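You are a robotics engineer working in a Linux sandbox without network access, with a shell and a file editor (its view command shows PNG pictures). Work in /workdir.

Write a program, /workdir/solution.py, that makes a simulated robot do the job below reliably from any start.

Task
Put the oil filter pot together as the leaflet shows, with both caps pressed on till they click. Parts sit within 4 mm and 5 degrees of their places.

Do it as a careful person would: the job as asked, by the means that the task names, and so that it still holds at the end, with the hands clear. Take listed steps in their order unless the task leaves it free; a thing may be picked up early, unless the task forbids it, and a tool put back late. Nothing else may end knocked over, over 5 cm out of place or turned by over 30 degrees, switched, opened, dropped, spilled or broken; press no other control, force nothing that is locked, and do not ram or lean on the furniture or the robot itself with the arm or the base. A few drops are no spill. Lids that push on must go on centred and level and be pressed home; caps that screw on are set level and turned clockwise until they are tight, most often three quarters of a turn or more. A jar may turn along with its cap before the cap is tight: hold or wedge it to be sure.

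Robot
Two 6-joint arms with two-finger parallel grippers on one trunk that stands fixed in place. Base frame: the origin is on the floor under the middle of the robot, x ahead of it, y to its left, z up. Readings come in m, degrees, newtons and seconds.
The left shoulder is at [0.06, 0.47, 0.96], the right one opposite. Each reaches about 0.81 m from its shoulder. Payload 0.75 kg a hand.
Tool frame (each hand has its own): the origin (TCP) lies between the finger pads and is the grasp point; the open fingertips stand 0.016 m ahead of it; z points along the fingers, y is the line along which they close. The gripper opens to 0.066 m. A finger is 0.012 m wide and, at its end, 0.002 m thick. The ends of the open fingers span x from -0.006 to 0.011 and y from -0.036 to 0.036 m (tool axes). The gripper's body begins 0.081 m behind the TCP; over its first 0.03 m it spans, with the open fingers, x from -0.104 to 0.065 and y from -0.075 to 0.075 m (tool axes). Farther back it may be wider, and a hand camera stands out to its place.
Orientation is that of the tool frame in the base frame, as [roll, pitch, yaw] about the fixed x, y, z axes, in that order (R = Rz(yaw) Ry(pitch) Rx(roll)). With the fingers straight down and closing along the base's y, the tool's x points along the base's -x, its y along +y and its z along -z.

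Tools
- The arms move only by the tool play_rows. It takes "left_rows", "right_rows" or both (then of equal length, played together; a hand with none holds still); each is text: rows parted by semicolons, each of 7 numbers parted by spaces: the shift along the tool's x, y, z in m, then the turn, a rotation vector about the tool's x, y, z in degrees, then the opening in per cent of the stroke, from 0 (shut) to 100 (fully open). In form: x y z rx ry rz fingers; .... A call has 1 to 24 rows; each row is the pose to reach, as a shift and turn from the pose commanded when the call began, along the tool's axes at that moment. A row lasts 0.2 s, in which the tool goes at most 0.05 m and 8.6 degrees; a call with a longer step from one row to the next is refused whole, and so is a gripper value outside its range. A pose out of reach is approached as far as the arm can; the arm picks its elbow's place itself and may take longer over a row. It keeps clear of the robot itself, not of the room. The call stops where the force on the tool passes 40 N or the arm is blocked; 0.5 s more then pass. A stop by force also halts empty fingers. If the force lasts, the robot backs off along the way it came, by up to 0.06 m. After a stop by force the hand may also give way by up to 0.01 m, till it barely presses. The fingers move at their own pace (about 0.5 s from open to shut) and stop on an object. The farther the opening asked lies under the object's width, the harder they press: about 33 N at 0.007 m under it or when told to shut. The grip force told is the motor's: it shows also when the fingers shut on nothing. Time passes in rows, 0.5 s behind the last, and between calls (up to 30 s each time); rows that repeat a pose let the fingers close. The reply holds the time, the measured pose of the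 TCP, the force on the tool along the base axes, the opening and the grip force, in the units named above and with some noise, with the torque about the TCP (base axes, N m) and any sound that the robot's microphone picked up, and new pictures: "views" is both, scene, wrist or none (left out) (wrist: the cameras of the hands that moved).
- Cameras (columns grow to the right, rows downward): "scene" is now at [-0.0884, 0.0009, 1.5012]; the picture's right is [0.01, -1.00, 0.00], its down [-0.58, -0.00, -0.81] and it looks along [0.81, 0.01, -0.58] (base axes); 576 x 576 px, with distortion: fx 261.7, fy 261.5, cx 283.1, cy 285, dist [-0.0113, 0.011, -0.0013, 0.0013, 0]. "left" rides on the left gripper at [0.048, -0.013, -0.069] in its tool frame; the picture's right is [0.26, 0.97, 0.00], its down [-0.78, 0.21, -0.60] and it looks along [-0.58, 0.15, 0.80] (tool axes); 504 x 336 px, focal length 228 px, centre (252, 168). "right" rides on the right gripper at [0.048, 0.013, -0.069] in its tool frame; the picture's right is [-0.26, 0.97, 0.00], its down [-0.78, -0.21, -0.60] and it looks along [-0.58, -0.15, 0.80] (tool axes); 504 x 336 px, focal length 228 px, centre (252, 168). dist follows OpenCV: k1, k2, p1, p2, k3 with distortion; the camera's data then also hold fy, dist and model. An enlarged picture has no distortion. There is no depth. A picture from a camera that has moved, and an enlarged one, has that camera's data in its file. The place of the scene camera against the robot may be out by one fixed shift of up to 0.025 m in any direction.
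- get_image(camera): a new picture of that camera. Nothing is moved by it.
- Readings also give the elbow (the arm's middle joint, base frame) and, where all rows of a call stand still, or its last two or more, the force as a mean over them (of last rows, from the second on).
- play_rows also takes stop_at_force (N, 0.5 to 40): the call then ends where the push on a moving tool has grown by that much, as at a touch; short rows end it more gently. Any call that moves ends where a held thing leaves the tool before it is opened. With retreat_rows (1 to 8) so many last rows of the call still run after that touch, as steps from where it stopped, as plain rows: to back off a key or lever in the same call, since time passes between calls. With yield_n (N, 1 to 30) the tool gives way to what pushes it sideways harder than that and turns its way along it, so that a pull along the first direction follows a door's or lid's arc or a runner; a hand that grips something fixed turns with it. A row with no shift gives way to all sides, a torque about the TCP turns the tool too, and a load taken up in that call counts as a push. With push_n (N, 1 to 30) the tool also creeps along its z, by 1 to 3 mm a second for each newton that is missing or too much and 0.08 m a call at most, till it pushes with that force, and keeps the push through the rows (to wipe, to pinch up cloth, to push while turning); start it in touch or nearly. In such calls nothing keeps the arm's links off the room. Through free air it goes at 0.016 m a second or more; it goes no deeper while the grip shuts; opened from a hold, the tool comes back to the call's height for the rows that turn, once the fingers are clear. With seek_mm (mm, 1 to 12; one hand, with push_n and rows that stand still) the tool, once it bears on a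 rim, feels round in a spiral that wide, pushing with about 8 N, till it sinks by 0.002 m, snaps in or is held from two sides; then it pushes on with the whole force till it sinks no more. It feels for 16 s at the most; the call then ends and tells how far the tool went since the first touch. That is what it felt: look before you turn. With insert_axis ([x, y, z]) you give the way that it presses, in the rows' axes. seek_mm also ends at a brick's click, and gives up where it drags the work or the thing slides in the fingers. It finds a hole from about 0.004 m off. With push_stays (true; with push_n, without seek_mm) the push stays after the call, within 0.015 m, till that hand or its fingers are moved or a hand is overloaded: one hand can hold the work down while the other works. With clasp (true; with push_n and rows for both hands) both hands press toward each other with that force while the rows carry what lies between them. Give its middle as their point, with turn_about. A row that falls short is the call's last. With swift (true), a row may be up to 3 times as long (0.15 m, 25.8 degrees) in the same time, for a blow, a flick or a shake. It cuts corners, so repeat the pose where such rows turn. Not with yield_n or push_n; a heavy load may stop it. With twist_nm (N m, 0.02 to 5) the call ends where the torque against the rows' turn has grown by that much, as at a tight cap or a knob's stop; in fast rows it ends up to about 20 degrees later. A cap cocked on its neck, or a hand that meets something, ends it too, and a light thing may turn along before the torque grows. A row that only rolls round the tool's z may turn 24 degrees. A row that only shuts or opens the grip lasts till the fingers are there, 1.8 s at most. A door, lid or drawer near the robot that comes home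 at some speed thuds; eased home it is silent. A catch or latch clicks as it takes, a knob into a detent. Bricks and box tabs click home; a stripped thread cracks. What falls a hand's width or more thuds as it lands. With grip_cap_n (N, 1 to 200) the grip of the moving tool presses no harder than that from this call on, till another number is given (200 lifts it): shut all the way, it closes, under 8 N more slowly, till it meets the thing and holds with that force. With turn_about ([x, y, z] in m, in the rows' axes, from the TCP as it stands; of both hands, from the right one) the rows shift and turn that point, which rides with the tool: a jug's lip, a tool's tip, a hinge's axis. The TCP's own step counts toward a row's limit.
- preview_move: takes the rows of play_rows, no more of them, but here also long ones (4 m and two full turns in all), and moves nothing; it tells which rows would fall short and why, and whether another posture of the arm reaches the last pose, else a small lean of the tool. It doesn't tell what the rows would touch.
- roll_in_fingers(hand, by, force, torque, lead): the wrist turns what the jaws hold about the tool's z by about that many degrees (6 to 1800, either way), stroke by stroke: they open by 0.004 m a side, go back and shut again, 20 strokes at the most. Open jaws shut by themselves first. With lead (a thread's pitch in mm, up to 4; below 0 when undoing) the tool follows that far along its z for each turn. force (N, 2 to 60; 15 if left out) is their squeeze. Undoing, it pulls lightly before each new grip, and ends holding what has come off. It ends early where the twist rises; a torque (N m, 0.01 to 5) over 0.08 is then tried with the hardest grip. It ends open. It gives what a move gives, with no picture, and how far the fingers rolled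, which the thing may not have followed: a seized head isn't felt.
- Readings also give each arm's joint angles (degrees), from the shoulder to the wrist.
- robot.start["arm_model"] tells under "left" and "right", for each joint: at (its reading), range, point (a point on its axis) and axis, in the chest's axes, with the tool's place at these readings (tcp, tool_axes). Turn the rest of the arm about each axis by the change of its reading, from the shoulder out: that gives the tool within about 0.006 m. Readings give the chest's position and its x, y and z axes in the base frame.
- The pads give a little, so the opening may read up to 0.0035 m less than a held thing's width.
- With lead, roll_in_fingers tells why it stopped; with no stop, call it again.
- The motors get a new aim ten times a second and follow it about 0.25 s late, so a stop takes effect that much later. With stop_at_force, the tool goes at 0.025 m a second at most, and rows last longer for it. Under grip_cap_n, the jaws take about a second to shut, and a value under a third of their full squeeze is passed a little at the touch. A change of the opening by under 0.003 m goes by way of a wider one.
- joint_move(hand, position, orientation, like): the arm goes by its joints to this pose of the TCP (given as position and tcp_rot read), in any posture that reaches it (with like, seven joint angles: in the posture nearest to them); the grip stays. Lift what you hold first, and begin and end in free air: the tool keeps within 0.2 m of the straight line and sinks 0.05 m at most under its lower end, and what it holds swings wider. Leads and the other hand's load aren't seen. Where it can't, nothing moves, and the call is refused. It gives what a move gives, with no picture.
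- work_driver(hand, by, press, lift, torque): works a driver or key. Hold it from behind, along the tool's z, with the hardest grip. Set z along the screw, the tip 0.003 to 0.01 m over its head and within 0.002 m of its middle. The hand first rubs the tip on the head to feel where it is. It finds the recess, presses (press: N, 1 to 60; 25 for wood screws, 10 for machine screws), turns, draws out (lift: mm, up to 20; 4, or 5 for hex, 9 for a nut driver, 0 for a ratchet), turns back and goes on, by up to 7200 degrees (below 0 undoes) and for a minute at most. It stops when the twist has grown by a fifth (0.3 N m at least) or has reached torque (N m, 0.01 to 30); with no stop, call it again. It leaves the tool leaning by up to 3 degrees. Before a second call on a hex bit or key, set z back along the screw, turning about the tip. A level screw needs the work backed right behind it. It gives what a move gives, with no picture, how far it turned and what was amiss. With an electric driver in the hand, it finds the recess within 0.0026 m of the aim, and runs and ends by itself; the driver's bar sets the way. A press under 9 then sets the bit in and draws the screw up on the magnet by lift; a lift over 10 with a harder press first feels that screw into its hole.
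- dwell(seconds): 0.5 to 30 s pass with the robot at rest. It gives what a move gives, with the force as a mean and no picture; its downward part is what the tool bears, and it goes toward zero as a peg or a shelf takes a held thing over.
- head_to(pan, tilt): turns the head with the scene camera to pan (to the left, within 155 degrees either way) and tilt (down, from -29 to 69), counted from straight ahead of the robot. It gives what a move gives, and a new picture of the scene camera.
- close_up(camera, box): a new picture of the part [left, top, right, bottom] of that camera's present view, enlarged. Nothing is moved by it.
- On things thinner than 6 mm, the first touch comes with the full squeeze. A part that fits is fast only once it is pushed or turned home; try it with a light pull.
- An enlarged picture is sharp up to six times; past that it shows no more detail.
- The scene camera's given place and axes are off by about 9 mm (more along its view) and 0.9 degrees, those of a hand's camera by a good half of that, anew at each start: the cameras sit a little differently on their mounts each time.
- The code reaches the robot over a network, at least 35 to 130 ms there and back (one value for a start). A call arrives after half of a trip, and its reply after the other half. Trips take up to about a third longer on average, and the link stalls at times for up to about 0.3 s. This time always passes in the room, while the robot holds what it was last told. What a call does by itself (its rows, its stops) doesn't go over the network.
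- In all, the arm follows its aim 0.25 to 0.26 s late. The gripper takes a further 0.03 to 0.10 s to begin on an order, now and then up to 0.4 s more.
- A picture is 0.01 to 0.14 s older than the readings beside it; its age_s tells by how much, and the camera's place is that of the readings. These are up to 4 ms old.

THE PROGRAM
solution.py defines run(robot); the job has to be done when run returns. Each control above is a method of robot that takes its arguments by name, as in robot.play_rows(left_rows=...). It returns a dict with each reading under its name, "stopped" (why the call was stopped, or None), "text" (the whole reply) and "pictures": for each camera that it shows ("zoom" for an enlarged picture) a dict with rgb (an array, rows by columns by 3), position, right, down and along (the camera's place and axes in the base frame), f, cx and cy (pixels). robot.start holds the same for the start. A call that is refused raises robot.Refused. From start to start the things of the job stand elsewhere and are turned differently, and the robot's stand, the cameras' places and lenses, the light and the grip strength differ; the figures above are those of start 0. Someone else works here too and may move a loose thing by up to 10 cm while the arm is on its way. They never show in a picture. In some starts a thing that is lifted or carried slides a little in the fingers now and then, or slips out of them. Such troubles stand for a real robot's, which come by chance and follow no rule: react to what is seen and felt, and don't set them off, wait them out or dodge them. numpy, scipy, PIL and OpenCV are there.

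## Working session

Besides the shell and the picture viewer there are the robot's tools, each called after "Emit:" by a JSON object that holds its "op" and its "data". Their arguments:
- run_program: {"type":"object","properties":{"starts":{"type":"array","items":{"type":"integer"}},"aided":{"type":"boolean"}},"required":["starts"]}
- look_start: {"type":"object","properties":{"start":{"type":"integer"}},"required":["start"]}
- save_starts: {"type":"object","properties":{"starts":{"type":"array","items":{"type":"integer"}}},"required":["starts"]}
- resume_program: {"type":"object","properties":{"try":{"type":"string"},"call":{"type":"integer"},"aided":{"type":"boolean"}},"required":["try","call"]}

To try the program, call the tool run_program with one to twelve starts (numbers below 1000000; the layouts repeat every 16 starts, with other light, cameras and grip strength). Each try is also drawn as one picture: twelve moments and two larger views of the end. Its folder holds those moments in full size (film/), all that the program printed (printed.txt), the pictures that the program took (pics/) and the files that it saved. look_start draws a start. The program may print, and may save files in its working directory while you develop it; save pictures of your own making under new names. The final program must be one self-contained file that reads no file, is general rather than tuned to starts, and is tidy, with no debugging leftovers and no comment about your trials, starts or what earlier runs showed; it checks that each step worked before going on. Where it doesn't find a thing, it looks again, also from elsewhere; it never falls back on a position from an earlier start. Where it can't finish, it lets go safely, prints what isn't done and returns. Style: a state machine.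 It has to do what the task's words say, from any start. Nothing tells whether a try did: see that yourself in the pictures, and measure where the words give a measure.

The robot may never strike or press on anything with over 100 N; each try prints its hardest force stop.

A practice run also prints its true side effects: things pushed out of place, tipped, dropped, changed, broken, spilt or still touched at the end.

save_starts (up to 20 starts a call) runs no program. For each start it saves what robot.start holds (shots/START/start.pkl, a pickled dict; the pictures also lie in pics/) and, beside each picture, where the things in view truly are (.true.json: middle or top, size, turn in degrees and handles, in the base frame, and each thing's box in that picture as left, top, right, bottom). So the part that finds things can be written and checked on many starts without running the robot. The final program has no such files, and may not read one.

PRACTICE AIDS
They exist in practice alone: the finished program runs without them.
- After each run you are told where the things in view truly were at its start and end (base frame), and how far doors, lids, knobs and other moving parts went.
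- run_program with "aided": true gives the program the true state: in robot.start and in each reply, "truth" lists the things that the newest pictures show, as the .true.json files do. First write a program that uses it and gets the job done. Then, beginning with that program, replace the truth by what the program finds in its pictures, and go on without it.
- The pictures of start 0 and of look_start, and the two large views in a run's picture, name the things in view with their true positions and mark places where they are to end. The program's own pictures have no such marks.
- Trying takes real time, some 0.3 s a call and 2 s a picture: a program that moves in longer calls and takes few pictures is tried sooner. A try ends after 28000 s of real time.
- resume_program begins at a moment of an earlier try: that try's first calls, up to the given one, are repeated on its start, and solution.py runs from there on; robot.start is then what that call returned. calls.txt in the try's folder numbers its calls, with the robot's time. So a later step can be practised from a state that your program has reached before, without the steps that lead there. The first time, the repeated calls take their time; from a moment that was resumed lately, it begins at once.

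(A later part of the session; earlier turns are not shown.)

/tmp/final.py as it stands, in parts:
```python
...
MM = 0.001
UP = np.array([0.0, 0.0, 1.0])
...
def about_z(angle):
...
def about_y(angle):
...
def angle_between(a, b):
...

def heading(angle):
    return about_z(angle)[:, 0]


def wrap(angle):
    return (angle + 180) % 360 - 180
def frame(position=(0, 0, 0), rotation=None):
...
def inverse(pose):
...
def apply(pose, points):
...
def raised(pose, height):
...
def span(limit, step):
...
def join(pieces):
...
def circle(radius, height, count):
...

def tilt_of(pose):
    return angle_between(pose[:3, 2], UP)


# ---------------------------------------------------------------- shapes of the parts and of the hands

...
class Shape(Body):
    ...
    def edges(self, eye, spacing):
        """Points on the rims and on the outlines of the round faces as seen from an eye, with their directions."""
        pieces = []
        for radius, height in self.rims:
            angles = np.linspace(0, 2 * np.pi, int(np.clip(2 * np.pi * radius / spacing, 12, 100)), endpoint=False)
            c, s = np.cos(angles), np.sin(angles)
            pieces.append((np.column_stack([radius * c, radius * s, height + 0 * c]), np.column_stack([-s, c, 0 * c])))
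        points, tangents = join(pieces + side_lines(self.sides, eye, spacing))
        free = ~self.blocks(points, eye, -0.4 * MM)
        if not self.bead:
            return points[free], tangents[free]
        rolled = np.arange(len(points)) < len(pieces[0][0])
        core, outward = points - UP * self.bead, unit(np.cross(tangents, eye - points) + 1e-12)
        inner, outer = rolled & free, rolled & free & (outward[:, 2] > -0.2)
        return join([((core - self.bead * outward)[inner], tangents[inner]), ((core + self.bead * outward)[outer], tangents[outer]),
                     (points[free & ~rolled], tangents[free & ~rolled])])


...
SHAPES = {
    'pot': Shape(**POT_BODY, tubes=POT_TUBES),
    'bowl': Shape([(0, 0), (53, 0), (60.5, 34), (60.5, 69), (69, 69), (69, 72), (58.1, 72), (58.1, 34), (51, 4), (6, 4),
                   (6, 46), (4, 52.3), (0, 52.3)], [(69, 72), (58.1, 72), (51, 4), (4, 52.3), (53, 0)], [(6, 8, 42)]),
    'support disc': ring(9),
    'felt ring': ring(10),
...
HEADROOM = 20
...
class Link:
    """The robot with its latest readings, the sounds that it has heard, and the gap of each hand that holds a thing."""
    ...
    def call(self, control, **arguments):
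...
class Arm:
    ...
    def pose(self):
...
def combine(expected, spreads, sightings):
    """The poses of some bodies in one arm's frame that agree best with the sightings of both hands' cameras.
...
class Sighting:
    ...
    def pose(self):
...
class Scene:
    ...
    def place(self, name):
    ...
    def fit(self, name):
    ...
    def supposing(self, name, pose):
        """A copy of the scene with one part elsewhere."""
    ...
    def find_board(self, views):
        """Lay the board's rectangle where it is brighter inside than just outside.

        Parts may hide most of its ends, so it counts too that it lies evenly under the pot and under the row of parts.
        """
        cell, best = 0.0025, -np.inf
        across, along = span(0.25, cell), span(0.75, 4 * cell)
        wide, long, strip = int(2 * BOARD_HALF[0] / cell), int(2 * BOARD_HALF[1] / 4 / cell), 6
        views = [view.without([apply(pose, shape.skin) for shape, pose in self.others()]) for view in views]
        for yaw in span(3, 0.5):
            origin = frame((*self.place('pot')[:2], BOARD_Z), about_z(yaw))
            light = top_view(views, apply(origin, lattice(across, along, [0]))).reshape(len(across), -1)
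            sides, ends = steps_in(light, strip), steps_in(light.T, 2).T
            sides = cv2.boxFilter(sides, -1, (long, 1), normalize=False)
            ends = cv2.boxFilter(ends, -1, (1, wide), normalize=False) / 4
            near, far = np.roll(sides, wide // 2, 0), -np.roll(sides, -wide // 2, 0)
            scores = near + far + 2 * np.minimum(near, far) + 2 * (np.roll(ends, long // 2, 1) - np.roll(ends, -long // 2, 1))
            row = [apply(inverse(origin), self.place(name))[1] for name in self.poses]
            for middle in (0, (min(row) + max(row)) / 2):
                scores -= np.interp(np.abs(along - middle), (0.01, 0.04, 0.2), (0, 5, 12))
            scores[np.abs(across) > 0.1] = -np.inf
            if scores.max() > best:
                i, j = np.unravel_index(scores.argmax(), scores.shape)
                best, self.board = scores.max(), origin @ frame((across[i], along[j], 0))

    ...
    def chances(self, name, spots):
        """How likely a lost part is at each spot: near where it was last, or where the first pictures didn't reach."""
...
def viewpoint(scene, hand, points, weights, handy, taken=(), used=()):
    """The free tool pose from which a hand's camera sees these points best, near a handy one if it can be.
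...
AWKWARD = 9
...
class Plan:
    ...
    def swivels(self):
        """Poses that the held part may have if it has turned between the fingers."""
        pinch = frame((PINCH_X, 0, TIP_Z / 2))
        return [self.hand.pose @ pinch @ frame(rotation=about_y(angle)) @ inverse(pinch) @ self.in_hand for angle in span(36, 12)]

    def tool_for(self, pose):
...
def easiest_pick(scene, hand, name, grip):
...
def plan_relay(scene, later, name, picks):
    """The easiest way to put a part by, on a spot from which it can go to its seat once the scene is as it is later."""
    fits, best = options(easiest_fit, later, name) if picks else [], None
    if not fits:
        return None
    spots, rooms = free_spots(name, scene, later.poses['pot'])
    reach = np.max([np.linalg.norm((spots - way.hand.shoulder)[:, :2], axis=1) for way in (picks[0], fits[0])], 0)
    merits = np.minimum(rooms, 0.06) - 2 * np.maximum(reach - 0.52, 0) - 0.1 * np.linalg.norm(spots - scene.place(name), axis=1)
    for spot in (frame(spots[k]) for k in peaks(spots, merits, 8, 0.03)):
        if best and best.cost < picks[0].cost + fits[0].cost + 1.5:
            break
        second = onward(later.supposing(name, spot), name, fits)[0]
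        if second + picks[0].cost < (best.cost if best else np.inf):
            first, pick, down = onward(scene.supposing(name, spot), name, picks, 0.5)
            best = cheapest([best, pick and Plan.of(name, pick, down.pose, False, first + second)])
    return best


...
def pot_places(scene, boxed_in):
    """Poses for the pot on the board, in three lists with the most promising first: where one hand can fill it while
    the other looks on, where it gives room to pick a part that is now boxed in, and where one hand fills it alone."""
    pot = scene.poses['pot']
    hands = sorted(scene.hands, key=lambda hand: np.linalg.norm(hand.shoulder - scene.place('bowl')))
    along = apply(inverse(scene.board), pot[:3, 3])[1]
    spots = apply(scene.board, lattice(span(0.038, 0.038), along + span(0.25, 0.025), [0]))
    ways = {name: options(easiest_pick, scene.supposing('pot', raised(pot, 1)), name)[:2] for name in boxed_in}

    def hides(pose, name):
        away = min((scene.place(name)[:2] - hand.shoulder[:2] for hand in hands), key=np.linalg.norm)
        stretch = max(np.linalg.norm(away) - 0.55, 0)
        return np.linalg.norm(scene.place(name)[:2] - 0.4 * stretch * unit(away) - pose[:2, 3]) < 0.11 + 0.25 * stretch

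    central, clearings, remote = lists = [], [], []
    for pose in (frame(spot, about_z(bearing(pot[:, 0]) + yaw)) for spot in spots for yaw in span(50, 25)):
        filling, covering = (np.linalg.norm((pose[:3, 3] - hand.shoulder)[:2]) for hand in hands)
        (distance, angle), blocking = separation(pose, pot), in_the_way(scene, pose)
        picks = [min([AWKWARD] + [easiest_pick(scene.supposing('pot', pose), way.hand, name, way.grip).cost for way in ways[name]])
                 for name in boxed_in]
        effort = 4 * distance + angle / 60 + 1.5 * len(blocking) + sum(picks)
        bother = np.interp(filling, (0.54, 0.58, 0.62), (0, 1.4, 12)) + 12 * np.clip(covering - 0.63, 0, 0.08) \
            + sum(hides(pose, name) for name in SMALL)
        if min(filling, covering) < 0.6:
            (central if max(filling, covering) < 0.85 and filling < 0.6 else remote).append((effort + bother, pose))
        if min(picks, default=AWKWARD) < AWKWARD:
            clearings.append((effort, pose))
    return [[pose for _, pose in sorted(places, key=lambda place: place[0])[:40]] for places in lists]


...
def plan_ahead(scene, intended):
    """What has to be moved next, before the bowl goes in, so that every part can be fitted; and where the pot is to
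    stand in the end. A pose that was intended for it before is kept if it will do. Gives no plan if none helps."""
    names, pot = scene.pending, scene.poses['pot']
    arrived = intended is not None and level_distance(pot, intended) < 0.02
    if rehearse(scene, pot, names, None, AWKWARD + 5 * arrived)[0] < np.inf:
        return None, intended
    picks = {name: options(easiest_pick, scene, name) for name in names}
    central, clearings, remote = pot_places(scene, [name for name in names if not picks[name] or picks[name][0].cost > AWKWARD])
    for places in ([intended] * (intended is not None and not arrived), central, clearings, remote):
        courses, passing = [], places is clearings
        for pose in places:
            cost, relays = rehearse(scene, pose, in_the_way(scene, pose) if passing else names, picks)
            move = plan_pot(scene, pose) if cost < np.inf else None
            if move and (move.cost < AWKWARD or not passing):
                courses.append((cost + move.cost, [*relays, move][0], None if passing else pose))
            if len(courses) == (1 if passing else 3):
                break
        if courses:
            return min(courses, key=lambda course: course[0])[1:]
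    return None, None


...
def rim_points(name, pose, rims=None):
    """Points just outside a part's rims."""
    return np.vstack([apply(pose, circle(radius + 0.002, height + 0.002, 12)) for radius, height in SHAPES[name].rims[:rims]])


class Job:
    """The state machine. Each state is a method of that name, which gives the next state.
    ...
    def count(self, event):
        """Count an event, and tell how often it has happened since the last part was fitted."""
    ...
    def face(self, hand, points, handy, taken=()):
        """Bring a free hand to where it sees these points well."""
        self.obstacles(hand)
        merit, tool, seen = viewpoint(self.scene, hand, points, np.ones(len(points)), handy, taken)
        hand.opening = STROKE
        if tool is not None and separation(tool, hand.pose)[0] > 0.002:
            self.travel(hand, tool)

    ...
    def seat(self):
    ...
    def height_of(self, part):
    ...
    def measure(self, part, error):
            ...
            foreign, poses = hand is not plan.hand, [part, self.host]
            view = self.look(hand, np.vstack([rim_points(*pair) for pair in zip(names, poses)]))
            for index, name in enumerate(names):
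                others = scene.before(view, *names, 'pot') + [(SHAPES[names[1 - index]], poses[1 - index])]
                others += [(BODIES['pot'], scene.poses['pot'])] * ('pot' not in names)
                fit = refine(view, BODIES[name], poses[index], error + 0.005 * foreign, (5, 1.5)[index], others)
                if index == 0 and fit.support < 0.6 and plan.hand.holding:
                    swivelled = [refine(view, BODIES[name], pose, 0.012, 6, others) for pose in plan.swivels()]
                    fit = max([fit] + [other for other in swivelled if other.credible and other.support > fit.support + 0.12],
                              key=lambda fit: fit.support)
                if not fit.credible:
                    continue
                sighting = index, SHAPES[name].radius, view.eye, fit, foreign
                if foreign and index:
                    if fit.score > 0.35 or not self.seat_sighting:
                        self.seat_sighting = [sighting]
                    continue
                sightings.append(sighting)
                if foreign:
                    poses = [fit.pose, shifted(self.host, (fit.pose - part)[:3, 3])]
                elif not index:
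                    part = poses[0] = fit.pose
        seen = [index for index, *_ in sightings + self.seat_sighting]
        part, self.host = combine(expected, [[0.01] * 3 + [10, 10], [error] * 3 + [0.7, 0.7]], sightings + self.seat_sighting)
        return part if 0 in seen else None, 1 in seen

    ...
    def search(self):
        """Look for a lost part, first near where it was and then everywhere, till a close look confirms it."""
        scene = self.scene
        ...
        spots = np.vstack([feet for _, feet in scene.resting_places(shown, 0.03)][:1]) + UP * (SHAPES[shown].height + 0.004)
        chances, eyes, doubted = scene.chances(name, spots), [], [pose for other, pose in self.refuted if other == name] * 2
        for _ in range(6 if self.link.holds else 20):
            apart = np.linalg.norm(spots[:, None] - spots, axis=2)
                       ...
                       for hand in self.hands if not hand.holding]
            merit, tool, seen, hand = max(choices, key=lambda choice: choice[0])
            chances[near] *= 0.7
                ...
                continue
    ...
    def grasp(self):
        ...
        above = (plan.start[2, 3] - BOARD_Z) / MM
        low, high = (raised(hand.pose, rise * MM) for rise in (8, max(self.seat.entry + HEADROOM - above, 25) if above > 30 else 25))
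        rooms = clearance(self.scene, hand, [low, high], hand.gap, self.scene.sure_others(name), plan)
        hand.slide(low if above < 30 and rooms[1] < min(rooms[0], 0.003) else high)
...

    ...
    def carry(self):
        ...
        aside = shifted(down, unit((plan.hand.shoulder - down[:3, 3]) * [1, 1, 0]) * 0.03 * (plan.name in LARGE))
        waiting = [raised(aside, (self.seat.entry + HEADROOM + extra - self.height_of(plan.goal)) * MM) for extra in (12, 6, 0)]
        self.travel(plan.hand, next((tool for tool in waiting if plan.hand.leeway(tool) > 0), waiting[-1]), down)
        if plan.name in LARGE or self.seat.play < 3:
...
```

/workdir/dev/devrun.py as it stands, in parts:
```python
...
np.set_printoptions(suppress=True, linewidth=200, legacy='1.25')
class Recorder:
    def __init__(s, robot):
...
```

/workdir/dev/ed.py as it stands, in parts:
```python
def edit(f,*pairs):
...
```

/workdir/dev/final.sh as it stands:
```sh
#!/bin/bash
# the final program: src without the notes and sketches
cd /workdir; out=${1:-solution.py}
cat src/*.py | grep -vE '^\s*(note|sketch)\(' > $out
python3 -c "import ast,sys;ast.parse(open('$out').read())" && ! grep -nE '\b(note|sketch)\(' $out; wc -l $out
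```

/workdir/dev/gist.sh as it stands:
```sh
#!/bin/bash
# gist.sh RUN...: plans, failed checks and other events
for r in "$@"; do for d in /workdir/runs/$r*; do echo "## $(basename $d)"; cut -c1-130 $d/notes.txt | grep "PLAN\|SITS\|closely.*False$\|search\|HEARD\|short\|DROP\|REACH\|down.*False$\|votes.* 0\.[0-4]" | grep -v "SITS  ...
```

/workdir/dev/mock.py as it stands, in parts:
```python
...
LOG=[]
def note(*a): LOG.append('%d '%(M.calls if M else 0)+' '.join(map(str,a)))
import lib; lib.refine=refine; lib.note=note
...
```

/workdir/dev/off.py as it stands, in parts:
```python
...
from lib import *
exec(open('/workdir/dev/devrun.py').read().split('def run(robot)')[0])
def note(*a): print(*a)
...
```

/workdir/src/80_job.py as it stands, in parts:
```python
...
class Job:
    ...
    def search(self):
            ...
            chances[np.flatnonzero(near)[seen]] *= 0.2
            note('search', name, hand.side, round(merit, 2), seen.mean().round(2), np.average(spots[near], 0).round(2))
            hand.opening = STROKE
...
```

```bash
cd /workdir/dev; python3 - <<'EOF'
from ed import edit
edit('10_geometry.py',("def heading(angle):\n    return about_z(angle)[:, 0]\n\n\n",""),("\n\ndef tilt_of(pose):\n    return angle_between(pose[:3, 2], UP)\n",""))
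edit('/workdir/dev/devrun.py',("class Recorder:","def tilt_of(pose): return angle_between(pose[:3, 2], UP)\nclass Recorder:"))
edit('/workdir/dev/lib.py',("def note(*a)","def tilt_of(pose): return angle_between(pose[:3, 2], UP)\ndef heading(angle): return about_z(angle)[:, 0]\ndef note(*a)"))
edit('20_shapes.py',("        return join([((core - self.bead * outward)[inner], tangents[inner]), ((core + self.bead * outward)[outer], tangents[outer]),\n",
"        return join([((core - self.bead * outward)[inner], tangents[inner]),\n                     ((core + self.bead * outward)[outer], tangents[outer]),\n"))
edit('55_scene.py',("            scores = near + far + 2 * np.minimum(near, far) + 2 * (np.roll(ends, long // 2, 1) - np.roll(ends, -long // 2, 1))\n",
"            right, left = np.roll(ends, long // 2, 1), -np.roll(ends, -long // 2, 1)\n            scores = near + far + 2 * np.minimum(near, far) + 2 * (right + left)\n"))
edit('70_plans.py',
("        return [self.hand.pose @ pinch @ frame(rotation=about_y(angle)) @ inverse(pinch) @ self.in_hand for angle in span(36, 12)]",
 "        return [self.hand.pose @ pinch @ frame(rotation=about_y(angle)) @ inverse(pinch) @ self.in_hand\n                for angle in span(36, 12)]"),
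("    merits = np.minimum(rooms, 0.06) - 2 * np.maximum(reach - 0.52, 0) - 0.1 * np.linalg.norm(spots - scene.place(name), axis=1)\n",
 "    distances = np.linalg.norm(spots - scene.place(name), axis=1)\n    merits = np.minimum(rooms, 0.06) - 2 * np.maximum(reach - 0.52, 0) - 0.1 * distances\n"),
("        picks = [min([AWKWARD] + [easiest_pick(scene.supposing('pot', pose), way.hand, name, way.grip).cost for way in ways[name]])\n",
 "        then = scene.supposing('pot', pose)\n        picks = [min([AWKWARD] + [easiest_pick(then, way.hand, name, way.grip).cost for way in ways[name]])\n"),
("    central, clearings, remote = pot_places(scene, [name for name in names if not picks[name] or picks[name][0].cost > AWKWARD])\n",
 "    boxed_in = [name for name in names if not picks[name] or picks[name][0].cost > AWKWARD]\n    central, clearings, remote = pot_places(scene, boxed_in)\n"))
edit('80_job.py',
("    return np.vstack([apply(pose, circle(radius + 0.002, height + 0.002, 12)) for radius, height in SHAPES[name].rims[:rims]])",
 "    return apply(pose, np.vstack([circle(*rim + 0.002, 12) for rim in SHAPES[name].rims[:rims]]))"),
("        merit, tool, seen = viewpoint(self.scene, hand, points, np.ones(len(points)), handy, taken)\n        note('face', hand.side, round(merit, 2), seen is not None and seen.mean().round(2))\n",
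 "        tool = viewpoint(self.scene, hand, points, np.ones(len(points)), handy, taken)[1]\n        note('face', hand.side, tool is not None)\n"),
("            merit, tool, seen, hand = max(choices","            _, tool, seen, hand = max(choices"),
("hand.side, round(merit, 2), seen.mean().round(2), np.average","hand.side, round(_, 2), seen.mean().round(2), np.average"),
("                    fit = max([fit] + [other for other in swivelled if other.credible and other.support > fit.support + 0.12],\n                              key=lambda fit: fit.support)\n",
 "                    better = [other for other in swivelled if other.credible and other.support > fit.support + 0.12]\n                    fit = max(better, key=lambda fit: fit.support, default=fit)\n"),
("        seen = [index for index, *_ in sightings + self.seat_sighting]\n        part, self.host = combine(expected, [[0.01] * 3 + [10, 10], [error] * 3 + [0.7, 0.7]], sightings + self.seat_sighting)\n",
 "        sightings += self.seat_sighting\n        seen = [index for index, *_ in sightings]\n        part, self.host = combine(expected, [[0.01] * 3 + [10, 10], [error] * 3 + [0.7, 0.7]], sightings)\n"),
("        low, high = (raised(hand.pose, rise * MM) for rise in (8, max(self.seat.entry + HEADROOM - above, 25) if above > 30 else 25))\n",
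 "        rise = max(self.seat.entry + HEADROOM - above, 25) if above > 30 else 25\n        low, high = raised(hand.pose, 8 * MM), raised(hand.pose, rise * MM)\n"),
("        waiting = [raised(aside, (self.seat.entry + HEADROOM + extra - self.height_of(plan.goal)) * MM) for extra in (12, 6, 0)]\n",
 "        rise = self.seat.entry + HEADROOM - self.height_of(plan.goal)\n        waiting = [raised(aside, (rise + extra) * MM) for extra in (12, 6, 0)]\n"),
("        chances, eyes, doubted = scene.chances(name, spots), [], [pose for other, pose in self.refuted if other == name] * 2\n",
 "        chances, eyes = scene.chances(name, spots), []\n        doubted = [pose for other, pose in self.refuted if other == name] * 2\n"))
EOF
cd ..; dev/final.sh /tmp/final.py; python3 dev/lint.py /tmp/final.py; export OMP_NUM_THREADS=1 OPENBLAS_NUM_THREADS=1; (cd dev; timeout 500 python3 mock.py 1 13 2>&1 | tail -5); dev/mk.sh
```

```text
2354 /tmp/final.py
unused arg distance points
1 0 {} OK sim 317s calls 155 pics 66 cpu 16 worst 3.4 ('INSERT', 'spout cap', 147) searches 1
13 0 {} OK sim 402s calls 208 pics 69 cpu 46 worst 3.2 ('GRASP', 'clamp cap', 41) searches 2
```

Emit:
{"op": "run_program", "data": {"starts": [17,18,20,21]}}

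```text
start 17: the program ran to its end; ended at 432 s after 233 calls; force stops 0; side effects: none; picture: runs/031_start17/film.png
truly, at the start (base frame, m): oil filter pot middle [0.46, 0.018, 0.988], turned -90.0 degrees; filter bowl middle [0.39, 0.444, 0.962], turned 106.0 degrees; support disc middle [0.36, 0.183, 0.93], turned -38.0 degrees; felt filter ring middle [0.53, 0.341, 0.931], turned -104.0 degrees; charcoal cartridge middle [0.539, 0.431, 0.935], turned -116.0 degrees; mesh strainer middle [0.42, -0.205, 0.941], turned -101.0 degrees; oil pot lid middle [0.44, -0.405, 0.951], turned -92.0 degrees; clamp cap middle [0.533, 0.211, 0.933], turned -34.0 degrees; spout cap middle [0.568, 0.133, 0.923], turned -140.0 degrees; oil pot leaflet middle [0.454, -0.705, 1.047], turned -90.0 degrees; oil pot board middle [0.445, 0.02, 0.92], turned -90.0 degrees; sheet of paper towel middle [0.655, -0.56, 0.914], its own corners [[0.58, -0.42, 0.914], [0.58, -0.7, 0.914], [0.73, -0.7, 0.914], [0.73, -0.42, 0.915]], 100% lying open
truly, at the end (base frame, m): oil filter pot middle [0.409, 0.041, 0.988], turned -91.0 degrees; filter bowl middle [0.41, 0.042, 1.018], turned 56.0 degrees; support disc middle [0.409, 0.042, 0.99], turned -17.0 degrees; felt filter ring middle [0.41, 0.042, 1.0], turned -177.0 degrees; charcoal cartridge middle [0.41, 0.042, 1.014], turned -175.0 degrees; mesh strainer middle [0.41, 0.042, 1.055], turned -42.0 degrees; oil pot lid middle [0.41, 0.042, 1.075], turned -33.0 degrees; clamp cap middle [0.41, 0.042, 1.031], turned -24.0 degrees; spout cap middle [0.411, 0.148, 1.038], turned 90.0 degrees
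truly, parts that move: utensil drawer slides from 0 (shut) to 380 (open) mm: 0 at the start, 0 to 0 on the way, 0 at the end; middle drawer slides from 0 (shut) to 380 (open) mm: 0 at the start, 0 to 0 on the way, 0 at the end; narrow drawer slides from 0 (shut) to 380 (open) mm: 0 at the start, 0 to 0 on the way, 0 at the end
Done: all parts are in place, and both caps have clicked.

start 18: the program ran to its end; ended at 419 s after 241 calls; force stops 0; side effects: none; picture: runs/031_start18/film.png
truly, at the start (base frame, m): oil filter pot middle [0.408, 0.077, 0.988], turned -90.0 degrees; filter bowl middle [0.345, 0.488, 0.962], turned 150.0 degrees; support disc middle [0.506, 0.425, 0.927], turned -116.0 degrees; felt filter ring middle [0.44, 0.319, 0.931], turned 169.0 degrees; charcoal cartridge middle [0.345, 0.345, 0.935], turned -90.0 degrees; mesh strainer middle [0.392, -0.138, 0.941], turned -90.0 degrees; oil pot lid middle [0.39, -0.31, 0.951], turned -90.0 degrees; clamp cap middle [0.506, 0.118, 0.928], turned -77.0 degrees; spout cap middle [0.482, 0.254, 0.935], turned 104.0 degrees; oil pot leaflet middle [0.412, -0.664, 1.047], turned -93.0 degrees; oil pot board middle [0.393, 0.08, 0.92], turned -90.0 degrees; sheet of paper towel middle [0.605, -0.51, 0.914], its own corners [[0.53, -0.37, 0.914], [0.53, -0.65, 0.914], [0.68, -0.65, 0.914], [0.68, -0.37, 0.915]], 100% lying open; tongs middle [0.6, 0.195, 0.929], turned -86.0 degrees; deep fryer heat dial middle [0.698, -0.615, 1.004], turned to 270.0 degrees (shut 270.0, open 0.0)
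truly, at the end (base frame, m): oil filter pot middle [0.408, 0.077, 0.988], turned -90.0 degrees; filter bowl middle [0.41, 0.081, 1.018], turned 99.0 degrees; mesh strainer middle [0.409, 0.08, 1.055], turned -165.0 degrees; oil pot lid middle [0.408, 0.081, 1.075], turned -42.0 degrees; spout cap middle [0.408, 0.184, 1.038], turned -117.0 degrees
truly, parts that move: deep fryer heat dial turns from 270 (shut) to 0 (open) degrees: 270 at the start, 270 to 270 on the way, 270 at the end; utensil drawer slides from 0 (shut) to 380 (open) mm: 0 at the start, 0 to 0 on the way, 0 at the end; middle drawer slides from 0 (shut) to 380 (open) mm: 0 at the start, 0 to 0 on the way, 0 at the end; corner drawer slides from 0 (shut) to 380 (open) mm: 0 at the start, 0 to 0 on the way, 0 at the end
Done: all parts are in place, and both caps have clicked.

start 20: the program ran to its end; ended at 534 s after 295 calls; force stops 0; side effects: none; picture: runs/031_start20/film.png
truly, at the start (base frame, m): oil filter pot middle [0.47, 0.072, 0.988], turned -89.0 degrees; filter bowl middle [0.433, 0.485, 0.962], turned 95.0 degrees; support disc middle [0.569, 0.251, 0.926], turned -92.0 degrees; felt filter ring middle [0.522, 0.348, 0.931], turned -152.0 degrees; charcoal cartridge middle [0.458, 0.257, 0.935], turned 89.0 degrees; mesh strainer middle [0.405, -0.144, 0.941], turned -96.0 degrees; oil pot lid middle [0.464, -0.316, 0.951], turned -89.0 degrees; spout cap middle [0.361, 0.073, 0.935], turned -88.0 degrees; oil pot leaflet middle [0.469, -0.652, 1.047], turned -92.0 degrees; oil pot board middle [0.455, 0.074, 0.92], turned -89.0 degrees; sheet of paper towel middle [0.655, -0.51, 0.914], its own corners [[0.58, -0.37, 0.914], [0.58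, -0.65, 0.914], [0.73, -0.65, 0.914], [0.73, -0.37, 0.915]], 100% lying open; tongs middle [0.65, 0.195, 0.929], turned -86.0 degrees
truly, at the end (base frame, m): oil filter pot middle [0.47, 0.072, 0.988], turned -89.0 degrees; filter bowl middle [0.469, 0.074, 1.018], turned 47.0 degrees; charcoal cartridge middle [0.469, 0.074, 1.014], turned 20.0 degrees; mesh strainer middle [0.468, 0.073, 1.055], turned -124.0 degrees; oil pot lid middle [0.468, 0.074, 1.075], turned -36.0 degrees; clamp cap middle [0.469, 0.074, 1.031], turned -53.0 degrees; spout cap middle [0.467, 0.178, 1.038], turned -176.0 degrees
truly, parts that move: utensil drawer slides from 0 (shut) to 380 (open) mm: 0 at the start, 0 to 0 on the way, 0 at the end; middle drawer slides from 0 (shut) to 380 (open) mm: 0 at the start, 0 to 0 on the way, 0 at the end
Done: all parts are in place, and both caps have clicked.

start 21: the program ran to its end; ended at 421 s after 250 calls; force stops 0; side effects: none; picture: runs/031_start21/film.png
truly, at the start (base frame, m): oil filter pot middle [0.465, 0.029, 0.988], turned -91.0 degrees; filter bowl middle [0.464, 0.45, 0.962], turned 1.0 degrees; support disc middle [0.558, 0.218, 0.929], turned 118.0 degrees; felt filter ring middle [0.535, 0.326, 0.931], turned 168.0 degrees; charcoal cartridge middle [0.38, 0.333, 0.935], turned -22.0 degrees; mesh strainer middle [0.446, -0.186, 0.941], turned -91.0 degrees; oil pot lid middle [0.414, -0.376, 0.951], turned -71.0 degrees; clamp cap middle [0.477, 0.21, 0.933], turned -148.0 degrees; spout cap middle [0.47, 0.272, 0.935], turned -8.0 degrees; oil pot leaflet middle [0.451, -0.717, 1.047], turned -89.0 degrees; oil pot board middle [0.45, 0.032, 0.92], turned -91.0 degrees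; sheet of paper towel middle [0.655, -0.56, 0.914], its own corners [[0.58, -0.42, 0.914], [0.58, -0.7, 0.914], [0.73, -0.7, 0.914], [0.73, -0.42, 0.915]], 100% lying open; tongs middle [0.65, 0.145, 0.929], turned -86.0 degrees
truly, at the end (base frame, m): oil filter pot middle [0.412, 0.052, 0.988], turned -91.0 degrees; filter bowl middle [0.412, 0.054, 1.018], turned -49.0 degrees; support disc middle [0.411, 0.053, 0.99], turned 23.0 degrees; felt filter ring middle [0.411, 0.054, 1.0], turned 118.0 degrees; charcoal cartridge middle [0.412, 0.053, 1.014], turned -156.0 degrees; mesh strainer middle [0.411, 0.054, 1.055], turned -62.0 degrees; oil pot lid middle [0.411, 0.055, 1.075], turned -12.0 degrees; clamp cap middle [0.412, 0.054, 1.031], turned -108.0 degrees; spout cap middle [0.414, 0.158, 1.038], turned 123.0 degrees
truly, parts that move: utensil drawer slides from 0 (shut) to 380 (open) mm: 0 at the start, 0 to 0 on the way, 0 at the end; middle drawer slides from 0 (shut) to 380 (open) mm: 0 at the start, 0 to 0 on the way, 0 at the end; narrow drawer slides from 0 (shut) to 380 (open) mm: 0 at the start, 0 to 0 on the way, 0 at the end
Done: all parts are in place, and both caps have clicked.
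```

```bash
cd /workdir; dev/gist.sh 031_; cat dev/margins.py | head -30; cat dev/slips.py | head -20
```

```text
## 031_start17
25 pot L RELAY 1.8/25 ;37 search pot L 0.71 0.85 ;42 bowl L 3.5/20 ;64 support disc L 4.4/20 ;82 felt ring L 4.1/20 ;100 cartridge L 4.4/20 ;119 clamp cap L 2.1/15 ;141 strainer R 4.4/35 ;167 lid R 5.1/40 ;170 closely R lid False;172 closely R lid False;172 search lid R 0.7 0.72 ;175 lid R 5.1/40 ;206 spout cap L 1.9/20 ;
## 031_start18
25 bowl L 1.9/15 ;48 support disc L 3.5/10 ;68 felt ring L 3.3/10 ;86 cartridge L 3.8/15 ;106 clamp cap L 4.9/30 ;127 strainer L 4.8/45 ;139 DROPPED strainer ;141 search strainer L 0.7 0.82 ;144 strainer L 4.3/45 ;160 strainer L 0.0/45 ;175 lid R 5.4/50 ;205 spout cap L 0.7/0 ;
## 031_start20
25 bowl L 4.9/30 ;46 support disc L 5.1/25 ;67 felt ring L 4.8/25 ;87 cartridge L 4.8/25 ;95 down False ;97 search cartridge L 0.68 0.76 ;100 cartridge L 4.7/25 ;118 clamp cap R RELAY 7.1/25 ;137 clamp cap L 4.3/35 ;165 strainer L 5.3/40 ;193 lid R 6.8/55 ;232 spout cap L 2.5/20 ;
## 031_start21
25 pot L RELAY 1.7/25 ;37 search pot L 0.73 0.81 ;42 bowl L 3.3/20 ;65 support disc L 7.0/30 ;85 felt ring L 3.6/15 ;105 cartridge L 4.3/15 ;124 clamp cap L 1.6/15 ;146 strainer R 4.4/40 ;148 closely R strainer False;150 closely R strainer False;150 search strainer R 0.78 0.73 ;152 strainer R 4.4/40 ;179 lid R 4.8/45 ;216 spout cap L 0.8/0 ;
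import glob,re,sys,collections,numpy as np
T=collections.defaultdict(list)
for d in sorted(glob.glob('/workdir/runs/0[2-9]*')):
    if d.split('/')[-1]<(sys.argv[1] if len(sys.argv)>1 else '021') or not glob.glob(d+'/notes.txt'): continue
    st=None;part=None
    for l in open(d+'/notes.txt'):
        m=re.match(r'\d+ == (\w+)',l)
        if m: st=m[1]
        m=re.match(r'\d+ PLAN (.*) (left|right) ',l)
        if m: part,hand=m[1],m[2]
        m=re.match(r'(\d+)    (left|right) (.*) sup (\S+) (\S+) seen (\S+)',l)
        if m and float(m[6])>0.16: T[part,st,m[3],'own' if m[2]==hand else 'other'].append((float(m[4]),float(m[5]),d.split('/')[-1]+':'+m[1]))
for k in sorted(T):
    v=sorted(T[k]); s=np.array([x[0] for x in v]); print('%-13s %-8s %-13s %-6s'%k,'n%3d'%len(s),'min %.2f p20 %.2f med %.2f'%(s[0],np.percentile(s,20),np.median(s)),'least min %.2f'%min(x[1] for x in v),v[0][2])
import glob,re,sys,numpy as np
for d in sorted(glob.glob('/workdir/runs/0[2-9]*')):
    if d.split('/')[-1]<(sys.argv[1] if len(sys.argv)>1 else '021') or not glob.glob(d+'/notes.txt'): continue
    for l in open(d+'/notes.txt'):
        m=re.match(r'\d+ == (\w+)',l)
        if m: st=m[1]
        m=re.match(r'\d+ PLAN (.*) (left|right) ',l)
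        if m: part,hand=m[1],m[2]
        m=re.match(r'(\d+)    (left|right) (.*) sup (\S+) (\S+) seen (\S+) \[(.*)\]',l)
        if m and st=='ALIGN' and m[2]==hand and m[3]==part and float(m[4])>.6 and float(m[5])>.25:
            x=np.array(m[7].split(),float)
            if np.linalg.norm(x[:3])>4.5 or np.linalg.norm(x[3:])>4.5: print(d.split('/')[-1],l.strip())
        if re.search('DROPPED|HEARD (?!snap)|closely .* False|short',l): print(d.split('/')[-1],l.strip()[:150])
```

```bash
cd /workdir; awk '$1>=127 && $1<=176' runs/031_start18/notes.txt | cut -c1-150; echo; awk '$1>=87 && $1<=108' runs/031_start20/notes.txt | cut -c1-150;  python3 dev/slips.py 030
```

```text
127    left clamp cap sup 0.89 0.82 seen 1.00 [ 0.5  0.7  1.4 -0.4 -0.3]
127    left bowl sup 0.86 0.80 seen 0.39 [ 0.3 -0.2 -0.2 -0.1 -0. ]
127 measured [0, 1] [-0.2 -0.8 -0. ] 98.6 0.4
127 SITS clamp cap True True
127 == CHOOSE 524s cpu 67
127 PLAN strainer left True 4.8 lean 45 [ 409.   78. 1040.]
127 == APPROACH 525s cpu 68
127 go left 3 3
130 closely left strainer [-2.9 -4.8 -1.4  0.2  0.6]
130 == GRASP 551s cpu 70
137 down False [-0.4 -0.4  3.1] 0.0126 True
137 lift [10. 17.]
138 == CARRY 568s cpu 70
138 go left 3 1
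139 == RECOVER 573s cpu 70
139 DROPPED strainer [ 379. -131. 1070.] stopped in row 7 (left hand): the held thing left the tool; the commanded pose is now the measured one ['']
141 == CHOOSE 577s cpu 70
141 == SEARCH 577s cpu 70
141 search strainer left 0.7 0.82 [ 0.41 -0.11  0.96]
141 go left 1 21
144 closely left strainer [ 0.  -0.1  0.   0.1  0. ]
144 == CHOOSE 585s cpu 73
144 PLAN strainer left True 4.3 lean 45 [ 409.   78. 1040.]
144 == APPROACH 586s cpu 73
144 go left 1 18
146 closely left strainer [ 1.2 -0.2  1.2 -0.   0. ]
146 == GRASP 592s cpu 74
154 down False [-0.1 -1.4  4.2] 0.0126 True
154 lift [10. 21.]
155 == CARRY 612s cpu 74
155 go left 3 3
157 face right True
157 go right 1 21
158 == ALIGN 632s cpu 75
159    left strainer sup 0.77 0.73 seen 0.56 [ 0.1 -0.3 -8.8 -0.1 -0.7]
159    left bowl sup 0.00 0.00 seen 0.00 [0. 0. 0. 0. 0.]
160    right strainer sup 0.86 0.83 seen 0.89 [ 0.3  3.1 -9.4 -0.1  0.2]
160    right bowl sup 0.85 0.78 seen 0.45 [-1.7  3.7  0.6  0.2  0.6]
160 measured [0, 0, 1] [ 19.4 -26.1  -0. ] 153.4 1.7
160 == CHOOSE 636s cpu 77
160 PLAN strainer left True 0.0 lean 45 [ 409.   78. 1040.]
160 == CARRY 636s cpu 77
160 go left 1 8
161 face right True
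161 == ALIGN 640s cpu 77
162    left strainer sup 0.76 0.71 seen 0.56 [ 0.   0.3  0.6  0.  -0.2]
162    left bowl sup 0.00 0.00 seen 0.00 [0. 0. 0. 0. 0.]
163    right strainer sup 0.86 0.84 seen 0.88 [ 0.1  3.9  0.  -0.1  0.6]
163    right bowl sup 0.88 0.84 seen 0.45 [-1.7  3.6  0.6  0.1  0.6]
163 measured [0, 0, 1] [ 19.1 -23.5  -0. ] 159.1 0.1
166    left strainer sup 0.80 0.77 seen 0.56 [-0.1  0.1 -0.6  0.1 -0. ]
166    left bowl sup 0.00 0.00 seen 0.00 [0. 0. 0. 0. 0.]
167    right strainer sup 0.87 0.85 seen 0.88 [-0.3  3.5 -1.2 -0.1  0.7]
167    right bowl sup 0.95 0.94 seen 0.18 [-0.8  3.5 -1.2 -0.1  0.6]
167 measured [0, 0, 1] [-0.2  1.3  0. ] 132.4 0.4
167 == INSERT 660s cpu 79
168 inserted False 114.6 115 [7.2, -4.5, 2.8] [ 0.3 -0.7 -0. ] False
169 nudged [0.2 0.5 0. ] 115.3
170 nudged [0.2 0.4 0. ] 115.1
170 == RELEASE 672s cpu 79
172 == INSPECT 676s cpu 79
174    left strainer sup 0.98 0.98 seen 0.40 [-0.1  0.7  0.5 -0.3 -0.1]
174    left bowl sup 0.00 0.00 seen 0.00 [0. 0. 0. 0. 0.]
175    right strainer sup 0.84 0.83 seen 1.00 [-0.9  2.8 -0.2  0.2  0.5]
175    right bowl sup 0.00 0.00 seen 0.00 [-0.8  2.2 -0.6  0.   0. ]
175 measured [0, 0, 1] [ 0.5  0.5 -0. ] 114.4 0.1
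175 SITS strainer True False
175 == CHOOSE 682s cpu 80
175 PLAN lid right True 5.4 lean 50 [ 409.   79. 1049.]
175 == APPROACH 683s cpu 81
175 go right 1 15

87    left felt ring sup 0.84 0.73 seen 0.47 [ 0.3  0.1  0.4 -0.4 -0.1]
87    left bowl sup 0.82 0.68 seen 0.60 [-0.1 -0.2 -0.1 -0.   0. ]
87 measured [0, 1] [-0.4 -0.3  0. ] 69.0 0.4
87 SITS felt ring True False
87 == CHOOSE 341s cpu 47
87 PLAN cartridge left True 4.8 lean 25 [ 470.   71. 1022.]
87 == APPROACH 341s cpu 47
87 go left 3 0
89 closely left cartridge [-0.9  2.6  1.6  0.6 -0.9]
89 == GRASP 348s cpu 48
95 down False [-2.4 -1.4 -1.5] 0.0 False
97 == CHOOSE 362s cpu 48
97 == SEARCH 362s cpu 48
97 search cartridge left 0.68 0.76 [0.47 0.26 0.95]
97 go left 1 10
100 closely left cartridge [ 0.1  0.7  0.9  1.  -0. ]
100 == CHOOSE 371s cpu 50
100 PLAN cartridge left True 4.7 lean 25 [ 470.   71. 1022.]
100 == APPROACH 372s cpu 50
100 go left 1 11
102 closely left cartridge [-0.4  0.1  0.3 -1.   1. ]
102 == GRASP 386s cpu 51
107 down False [ 0.1  0.1 -1.1] 0.0528 True
107 lift [11. 28.]
108 == CARRY 409s cpu 51
108 go left 3 3
030_start43 156    left strainer sup 0.71 0.66 seen 0.58 [ 0.1  0.2 -5.8  0.3 -0.2]
030_start43 178 DROPPED lid [349. -71. 952.] stopped in row 13 (right hand): the held thing left the tool; the commanded pose is now the measured one ['', '', '',
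030_start43 186 closely left lid False
030_start43 188 closely left lid False
031_start17 170 closely right lid False
031_start17 172 closely right lid False
031_start18 139 DROPPED strainer [ 379. -131. 1070.] stopped in row 7 (left hand): the held thing left the tool; the commanded pose is now the measured one ['']
031_start18 159    left strainer sup 0.77 0.73 seen 0.56 [ 0.1 -0.3 -8.8 -0.1 -0.7]
031_start20 247    left spout cap sup 0.87 0.81 seen 0.76 [-1.5  0.2 -3.2  1.7  5.4]
031_start21 148 closely right strainer False
031_start21 150 closely right strainer False
```

```bash
cd /workdir; cat > dev/inject.py <<'EOF'


# ---- development only: let go of parts on purpose, to practise the recovery
import random as _random
_drop = dict(rng=None, due=None, done=[], name=None)
DROP_P = {'bowl': .4, 'support disc': .5, 'felt ring': .6, 'cartridge': .7, 'clamp cap': .7, 'strainer': .8, 'lid': .9, 'spout cap': 1}
_grasp, _play = Job.grasp, Link.play
def _grasp2(self):
    if _drop['rng'] is None: _drop['rng'] = _random.Random(str(self.link.readings['time_s']) + str(globals().get('DROP_SEED')))
    name, rng = self.plan.name, _drop['rng']; _drop['due'] = None
    if _drop['done'].count(name) < globals().get('DROP_TIMES', 1) and rng.random() < DROP_P.get(name, 0): _drop['due'] = rng.uniform(*globals().get('DROP_WHEN', (1.0, 6.0)))
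    _drop['done'].append(name); _drop['name'] = name
    return _grasp(self)
def _play2(self, **kw):
    if self.holds and _drop['due'] is not None and len(kw) == 1:
        (key, text), = kw.items(); rows = [r.split() for r in text.split(';')]; k = max(int(_drop['due'] / .2), 0)
        if k < len(rows):
            _drop['due'] = None; gap = next(iter(self.holds.values())); rows = (rows + rows[-1:] * 3)[:k + 3]
            for r in rows[k:]: r[6] = '%.1f' % min(100, (gap + .014) / .066 * 100)
            note('INJECT', _drop['name'], k)
            self.readings = self.call('play_rows', **{key: '; '.join(map(' '.join, rows))})
            return _play(self, **{key: '0 0 0 0 0 0 0'})
        _drop['due'] -= len(rows) * .2 + .6
    return _play(self, **kw)
Job.grasp, Link.play = _grasp2, _play2
EOF
dev/mk.sh dev/inject.py
```

```text
(no output)
```

Emit:
{"op": "run_program", "data": {"starts": [18,17,43,21], "aided": true}}

```text
start 18: the program ran to its end; ended at 184 s after 81 calls; force stops 0; side effects: none; picture: runs/032_start18/film.png
truly, at the start (base frame, m): oil filter pot middle [0.408, 0.077, 0.988], turned -90.0 degrees; filter bowl middle [0.345, 0.488, 0.962], turned 150.0 degrees; support disc middle [0.506, 0.425, 0.927], turned -116.0 degrees; felt filter ring middle [0.44, 0.319, 0.931], turned 169.0 degrees; charcoal cartridge middle [0.345, 0.345, 0.935], turned -90.0 degrees; mesh strainer middle [0.392, -0.138, 0.941], turned -90.0 degrees; oil pot lid middle [0.39, -0.31, 0.951], turned -90.0 degrees; clamp cap middle [0.506, 0.118, 0.928], turned -77.0 degrees; spout cap middle [0.482, 0.254, 0.935], turned 104.0 degrees; oil pot leaflet middle [0.412, -0.664, 1.047], turned -93.0 degrees; oil pot board middle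 [0.393, 0.08, 0.92], turned -90.0 degrees; sheet of paper towel middle [0.605, -0.51, 0.914], its own corners [[0.53, -0.37, 0.914], [0.53, -0.65, 0.914], [0.68, -0.65, 0.914], [0.68, -0.37, 0.915]], 100% lying open; tongs middle [0.6, 0.195, 0.929], turned -86.0 degrees; deep fryer heat dial middle [0.698, -0.615, 1.004], turned to 270.0 degrees (shut 270.0, open 0.0)
truly, at the end (base frame, m): oil filter pot middle [0.408, 0.077, 0.988], turned -90.0 degrees; filter bowl middle [0.438, 0.331, 0.972], turned 125.0 degrees; support disc middle [0.506, 0.425, 0.927], turned -116.0 degrees; charcoal cartridge middle [0.345, 0.345, 0.935], turned -90.0 degrees; mesh strainer middle [0.392, -0.138, 0.941], turned -90.0 degrees; oil pot lid middle [0.39, -0.31, 0.951], turned -90.0 degrees; clamp cap middle [0.506, 0.118, 0.928], turned -77.0 degrees
truly, parts that move: deep fryer heat dial turns from 270 (shut) to 0 (open) degrees: 270 at the start, 270 to 270 on the way, 270 at the end; utensil drawer slides from 0 (shut) to 380 (open) mm: 0 at the start, 0 to 0 on the way, 0 at the end; middle drawer slides from 0 (shut) to 380 (open) mm: 0 at the start, 0 to 0 on the way, 0 at the end
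Trouble: the bowl isn't to be found.
Not done: bowl, support disc, felt ring, cartridge, clamp cap, strainer, lid, spout cap not in place.

start 17: the program ran to its end; ended at 235 s after 104 calls; force stops 0; side effects: none; picture: runs/032_start17/film.png
truly, at the start (base frame, m): oil filter pot middle [0.46, 0.018, 0.988], turned -90.0 degrees; filter bowl middle [0.39, 0.444, 0.962], turned 106.0 degrees; support disc middle [0.36, 0.183, 0.93], turned -38.0 degrees; felt filter ring middle [0.53, 0.341, 0.931], turned -104.0 degrees; charcoal cartridge middle [0.539, 0.431, 0.935], turned -116.0 degrees; mesh strainer middle [0.42, -0.205, 0.941], turned -101.0 degrees; oil pot lid middle [0.44, -0.405, 0.951], turned -92.0 degrees; clamp cap middle [0.533, 0.211, 0.933], turned -34.0 degrees; spout cap middle [0.568, 0.133, 0.923], turned -140.0 degrees; oil pot leaflet middle [0.454, -0.705, 1.047], turned -90.0 degrees; oil pot board middle [0.445, 0.02, 0.92], turned -90.0 degrees; sheet of paper towel middle [0.655, -0.56, 0.914], its own corners [[0.58, -0.42, 0.914], [0.58, -0.7, 0.914], [0.73, -0.7, 0.914], [0.73, -0.42, 0.915]], 100% lying open
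truly, at the end (base frame, m): oil filter pot middle [0.406, 0.041, 0.988], turned -90.0 degrees; filter bowl middle [0.407, 0.042, 1.018], turned 60.0 degrees; support disc middle [0.36, 0.183, 0.93], turned -37.0 degrees; felt filter ring middle [0.53, 0.341, 0.931], turned -104.0 degrees; charcoal cartridge middle [0.539, 0.431, 0.935], turned -116.0 degrees; mesh strainer middle [0.42, -0.205, 0.941], turned -101.0 degrees; oil pot lid middle [0.44, -0.405, 0.951], turned -92.0 degrees; clamp cap middle [0.533, 0.211, 0.933], turned -34.0 degrees; spout cap middle [0.568, 0.133, 0.923], turned -140.0 degrees
truly, parts that move: utensil drawer slides from 0 (shut) to 380 (open) mm: 0 at the start, 0 to 0 on the way, 0 at the end; middle drawer slides from 0 (shut) to 380 (open) mm: 0 at the start, 0 to 0 on the way, 0 at the end; deep fryer heat dial turns from 270 (shut) to 0 (open) degrees: 270 at the start, 270 to 270 on the way, 270 at the end
Trouble: the bowl isn't to be found.
Not done: bowl, support disc, felt ring, cartridge, clamp cap, strainer, lid, spout cap not in place.

start 43: the program ran to its end; ended at 688 s after 497 calls; force stops 0; side effects: none; picture: runs/032_start43/film.png
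truly, at the start (base frame, m): oil filter pot middle [0.403, 0.116, 0.988], turned -90.0 degrees; filter bowl middle [0.337, 0.531, 0.962], turned -3.0 degrees; support disc middle [0.428, 0.299, 0.93], turned 149.0 degrees; felt filter ring middle [0.438, 0.384, 0.931], turned -90.0 degrees; charcoal cartridge middle [0.338, 0.384, 0.935], turned -90.0 degrees; mesh strainer middle [0.387, -0.099, 0.941], turned -90.0 degrees; oil pot lid middle [0.386, -0.271, 0.951], turned -90.0 degrees; clamp cap middle [0.523, 0.408, 0.921], turned -98.0 degrees; spout cap middle [0.276, 0.296, 0.923], turned 2.0 degrees; oil pot leaflet middle [0.41, -0.628, 1.047], turned -87.0 degrees; oil pot board middle [0.388, 0.119, 0.92], turned -90.0 degrees; sheet of paper towel middle [0.605, -0.46, 0.914], its own corners [[0.53, -0.32, 0.914], [0.53, -0.6, 0.914], [0.68, -0.6, 0.914], [0.68, -0.32, 0.915]], 100% lying open; deep fryer heat dial middle [0.698, -0.565, 1.004], turned to 270.0 degrees (shut 270.0, open 0.0); tongs middle [0.6, 0.245, 0.929], turned -86.0 degrees; corner drawer middle [0.477, -0.609, 0.772], slid to 0.0 (shut 0.0, open 0.38)
truly, at the end (base frame, m): oil filter pot middle [0.403, 0.116, 0.988], turned -90.0 degrees; filter bowl middle [0.404, 0.118, 1.018], turned -43.0 degrees; mesh strainer middle [0.404, 0.117, 1.055], turned -172.0 degrees; oil pot lid middle [0.404, 0.117, 1.075], turned -133.0 degrees; spout cap middle [0.306, 0.298, 0.935], turned -77.0 degrees; oil pot leaflet middle [0.41, -0.628, 1.047], turned -87.0 degrees
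truly, parts that move: deep fryer heat dial turns from 270 (shut) to 0 (open) degrees: 270 at the start, 270 to 270 on the way, 270 at the end; corner drawer slides from 0 (shut) to 380 (open) mm: 0 at the start, 0 to 0 on the way, 0 at the end; utensil drawer slides from 0 (shut) to 380 (open) mm: 0 at the start, 0 to 0 on the way, 0 at the end; middle drawer slides from 0 (shut) to 380 (open) mm: 0 at the start, 0 to 0 on the way, 0 at the end
Trouble: the step ALIGN did not work in 24 tries.
Not done: spout cap not in place.

start 21: the program ran to its end; ended at 560 s after 306 calls; force stops 0; side effects: none; picture: runs/032_start21/film.png
truly, at the start (base frame, m): oil filter pot middle [0.465, 0.029, 0.988], turned -91.0 degrees; filter bowl middle [0.464, 0.45, 0.962], turned 1.0 degrees; support disc middle [0.558, 0.218, 0.929], turned 118.0 degrees; felt filter ring middle [0.535, 0.326, 0.931], turned 168.0 degrees; charcoal cartridge middle [0.38, 0.333, 0.935], turned -22.0 degrees; mesh strainer middle [0.446, -0.186, 0.941], turned -91.0 degrees; oil pot lid middle [0.414, -0.376, 0.951], turned -71.0 degrees; clamp cap middle [0.477, 0.21, 0.933], turned -148.0 degrees; spout cap middle [0.47, 0.272, 0.935], turned -8.0 degrees; oil pot leaflet middle [0.451, -0.717, 1.047], turned -89.0 degrees; oil pot board middle [0.45, 0.032, 0.92], turned -91.0 degrees; sheet of paper towel middle [0.655, -0.56, 0.914], its own corners [[0.58, -0.42, 0.914], [0.58, -0.7, 0.914], [0.73, -0.7, 0.914], [0.73, -0.42, 0.915]], 100% lying open; tongs middle [0.65, 0.145, 0.929], turned -86.0 degrees
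truly, at the end (base frame, m): oil filter pot middle [0.415, 0.077, 0.988], turned -91.0 degrees; filter bowl middle [0.414, 0.08, 1.018], turned 62.0 degrees; mesh strainer middle [0.414, 0.08, 1.055], turned -31.0 degrees; oil pot lid middle [0.401, 0.056, 1.082], turned -11.0 degrees; spout cap middle [0.47, 0.272, 0.935], turned -8.0 degrees
truly, parts that move: utensil drawer slides from 0 (shut) to 380 (open) mm: 0 at the start, 0 to 0 on the way, 0 at the end; middle drawer slides from 0 (shut) to 380 (open) mm: 0 at the start, 0 to 0 on the way, 0 at the end; narrow drawer slides from 0 (shut) to 380 (open) mm: 0 at the start, 0 to 0 on the way, 0 at the end; deep fryer heat dial turns from 270 (shut) to 0 (open) degrees: 270 at the start, 270 to 270 on the way, 270 at the end
Trouble: the lid isn't to be found.
Not done: lid, spout cap not in place.
```

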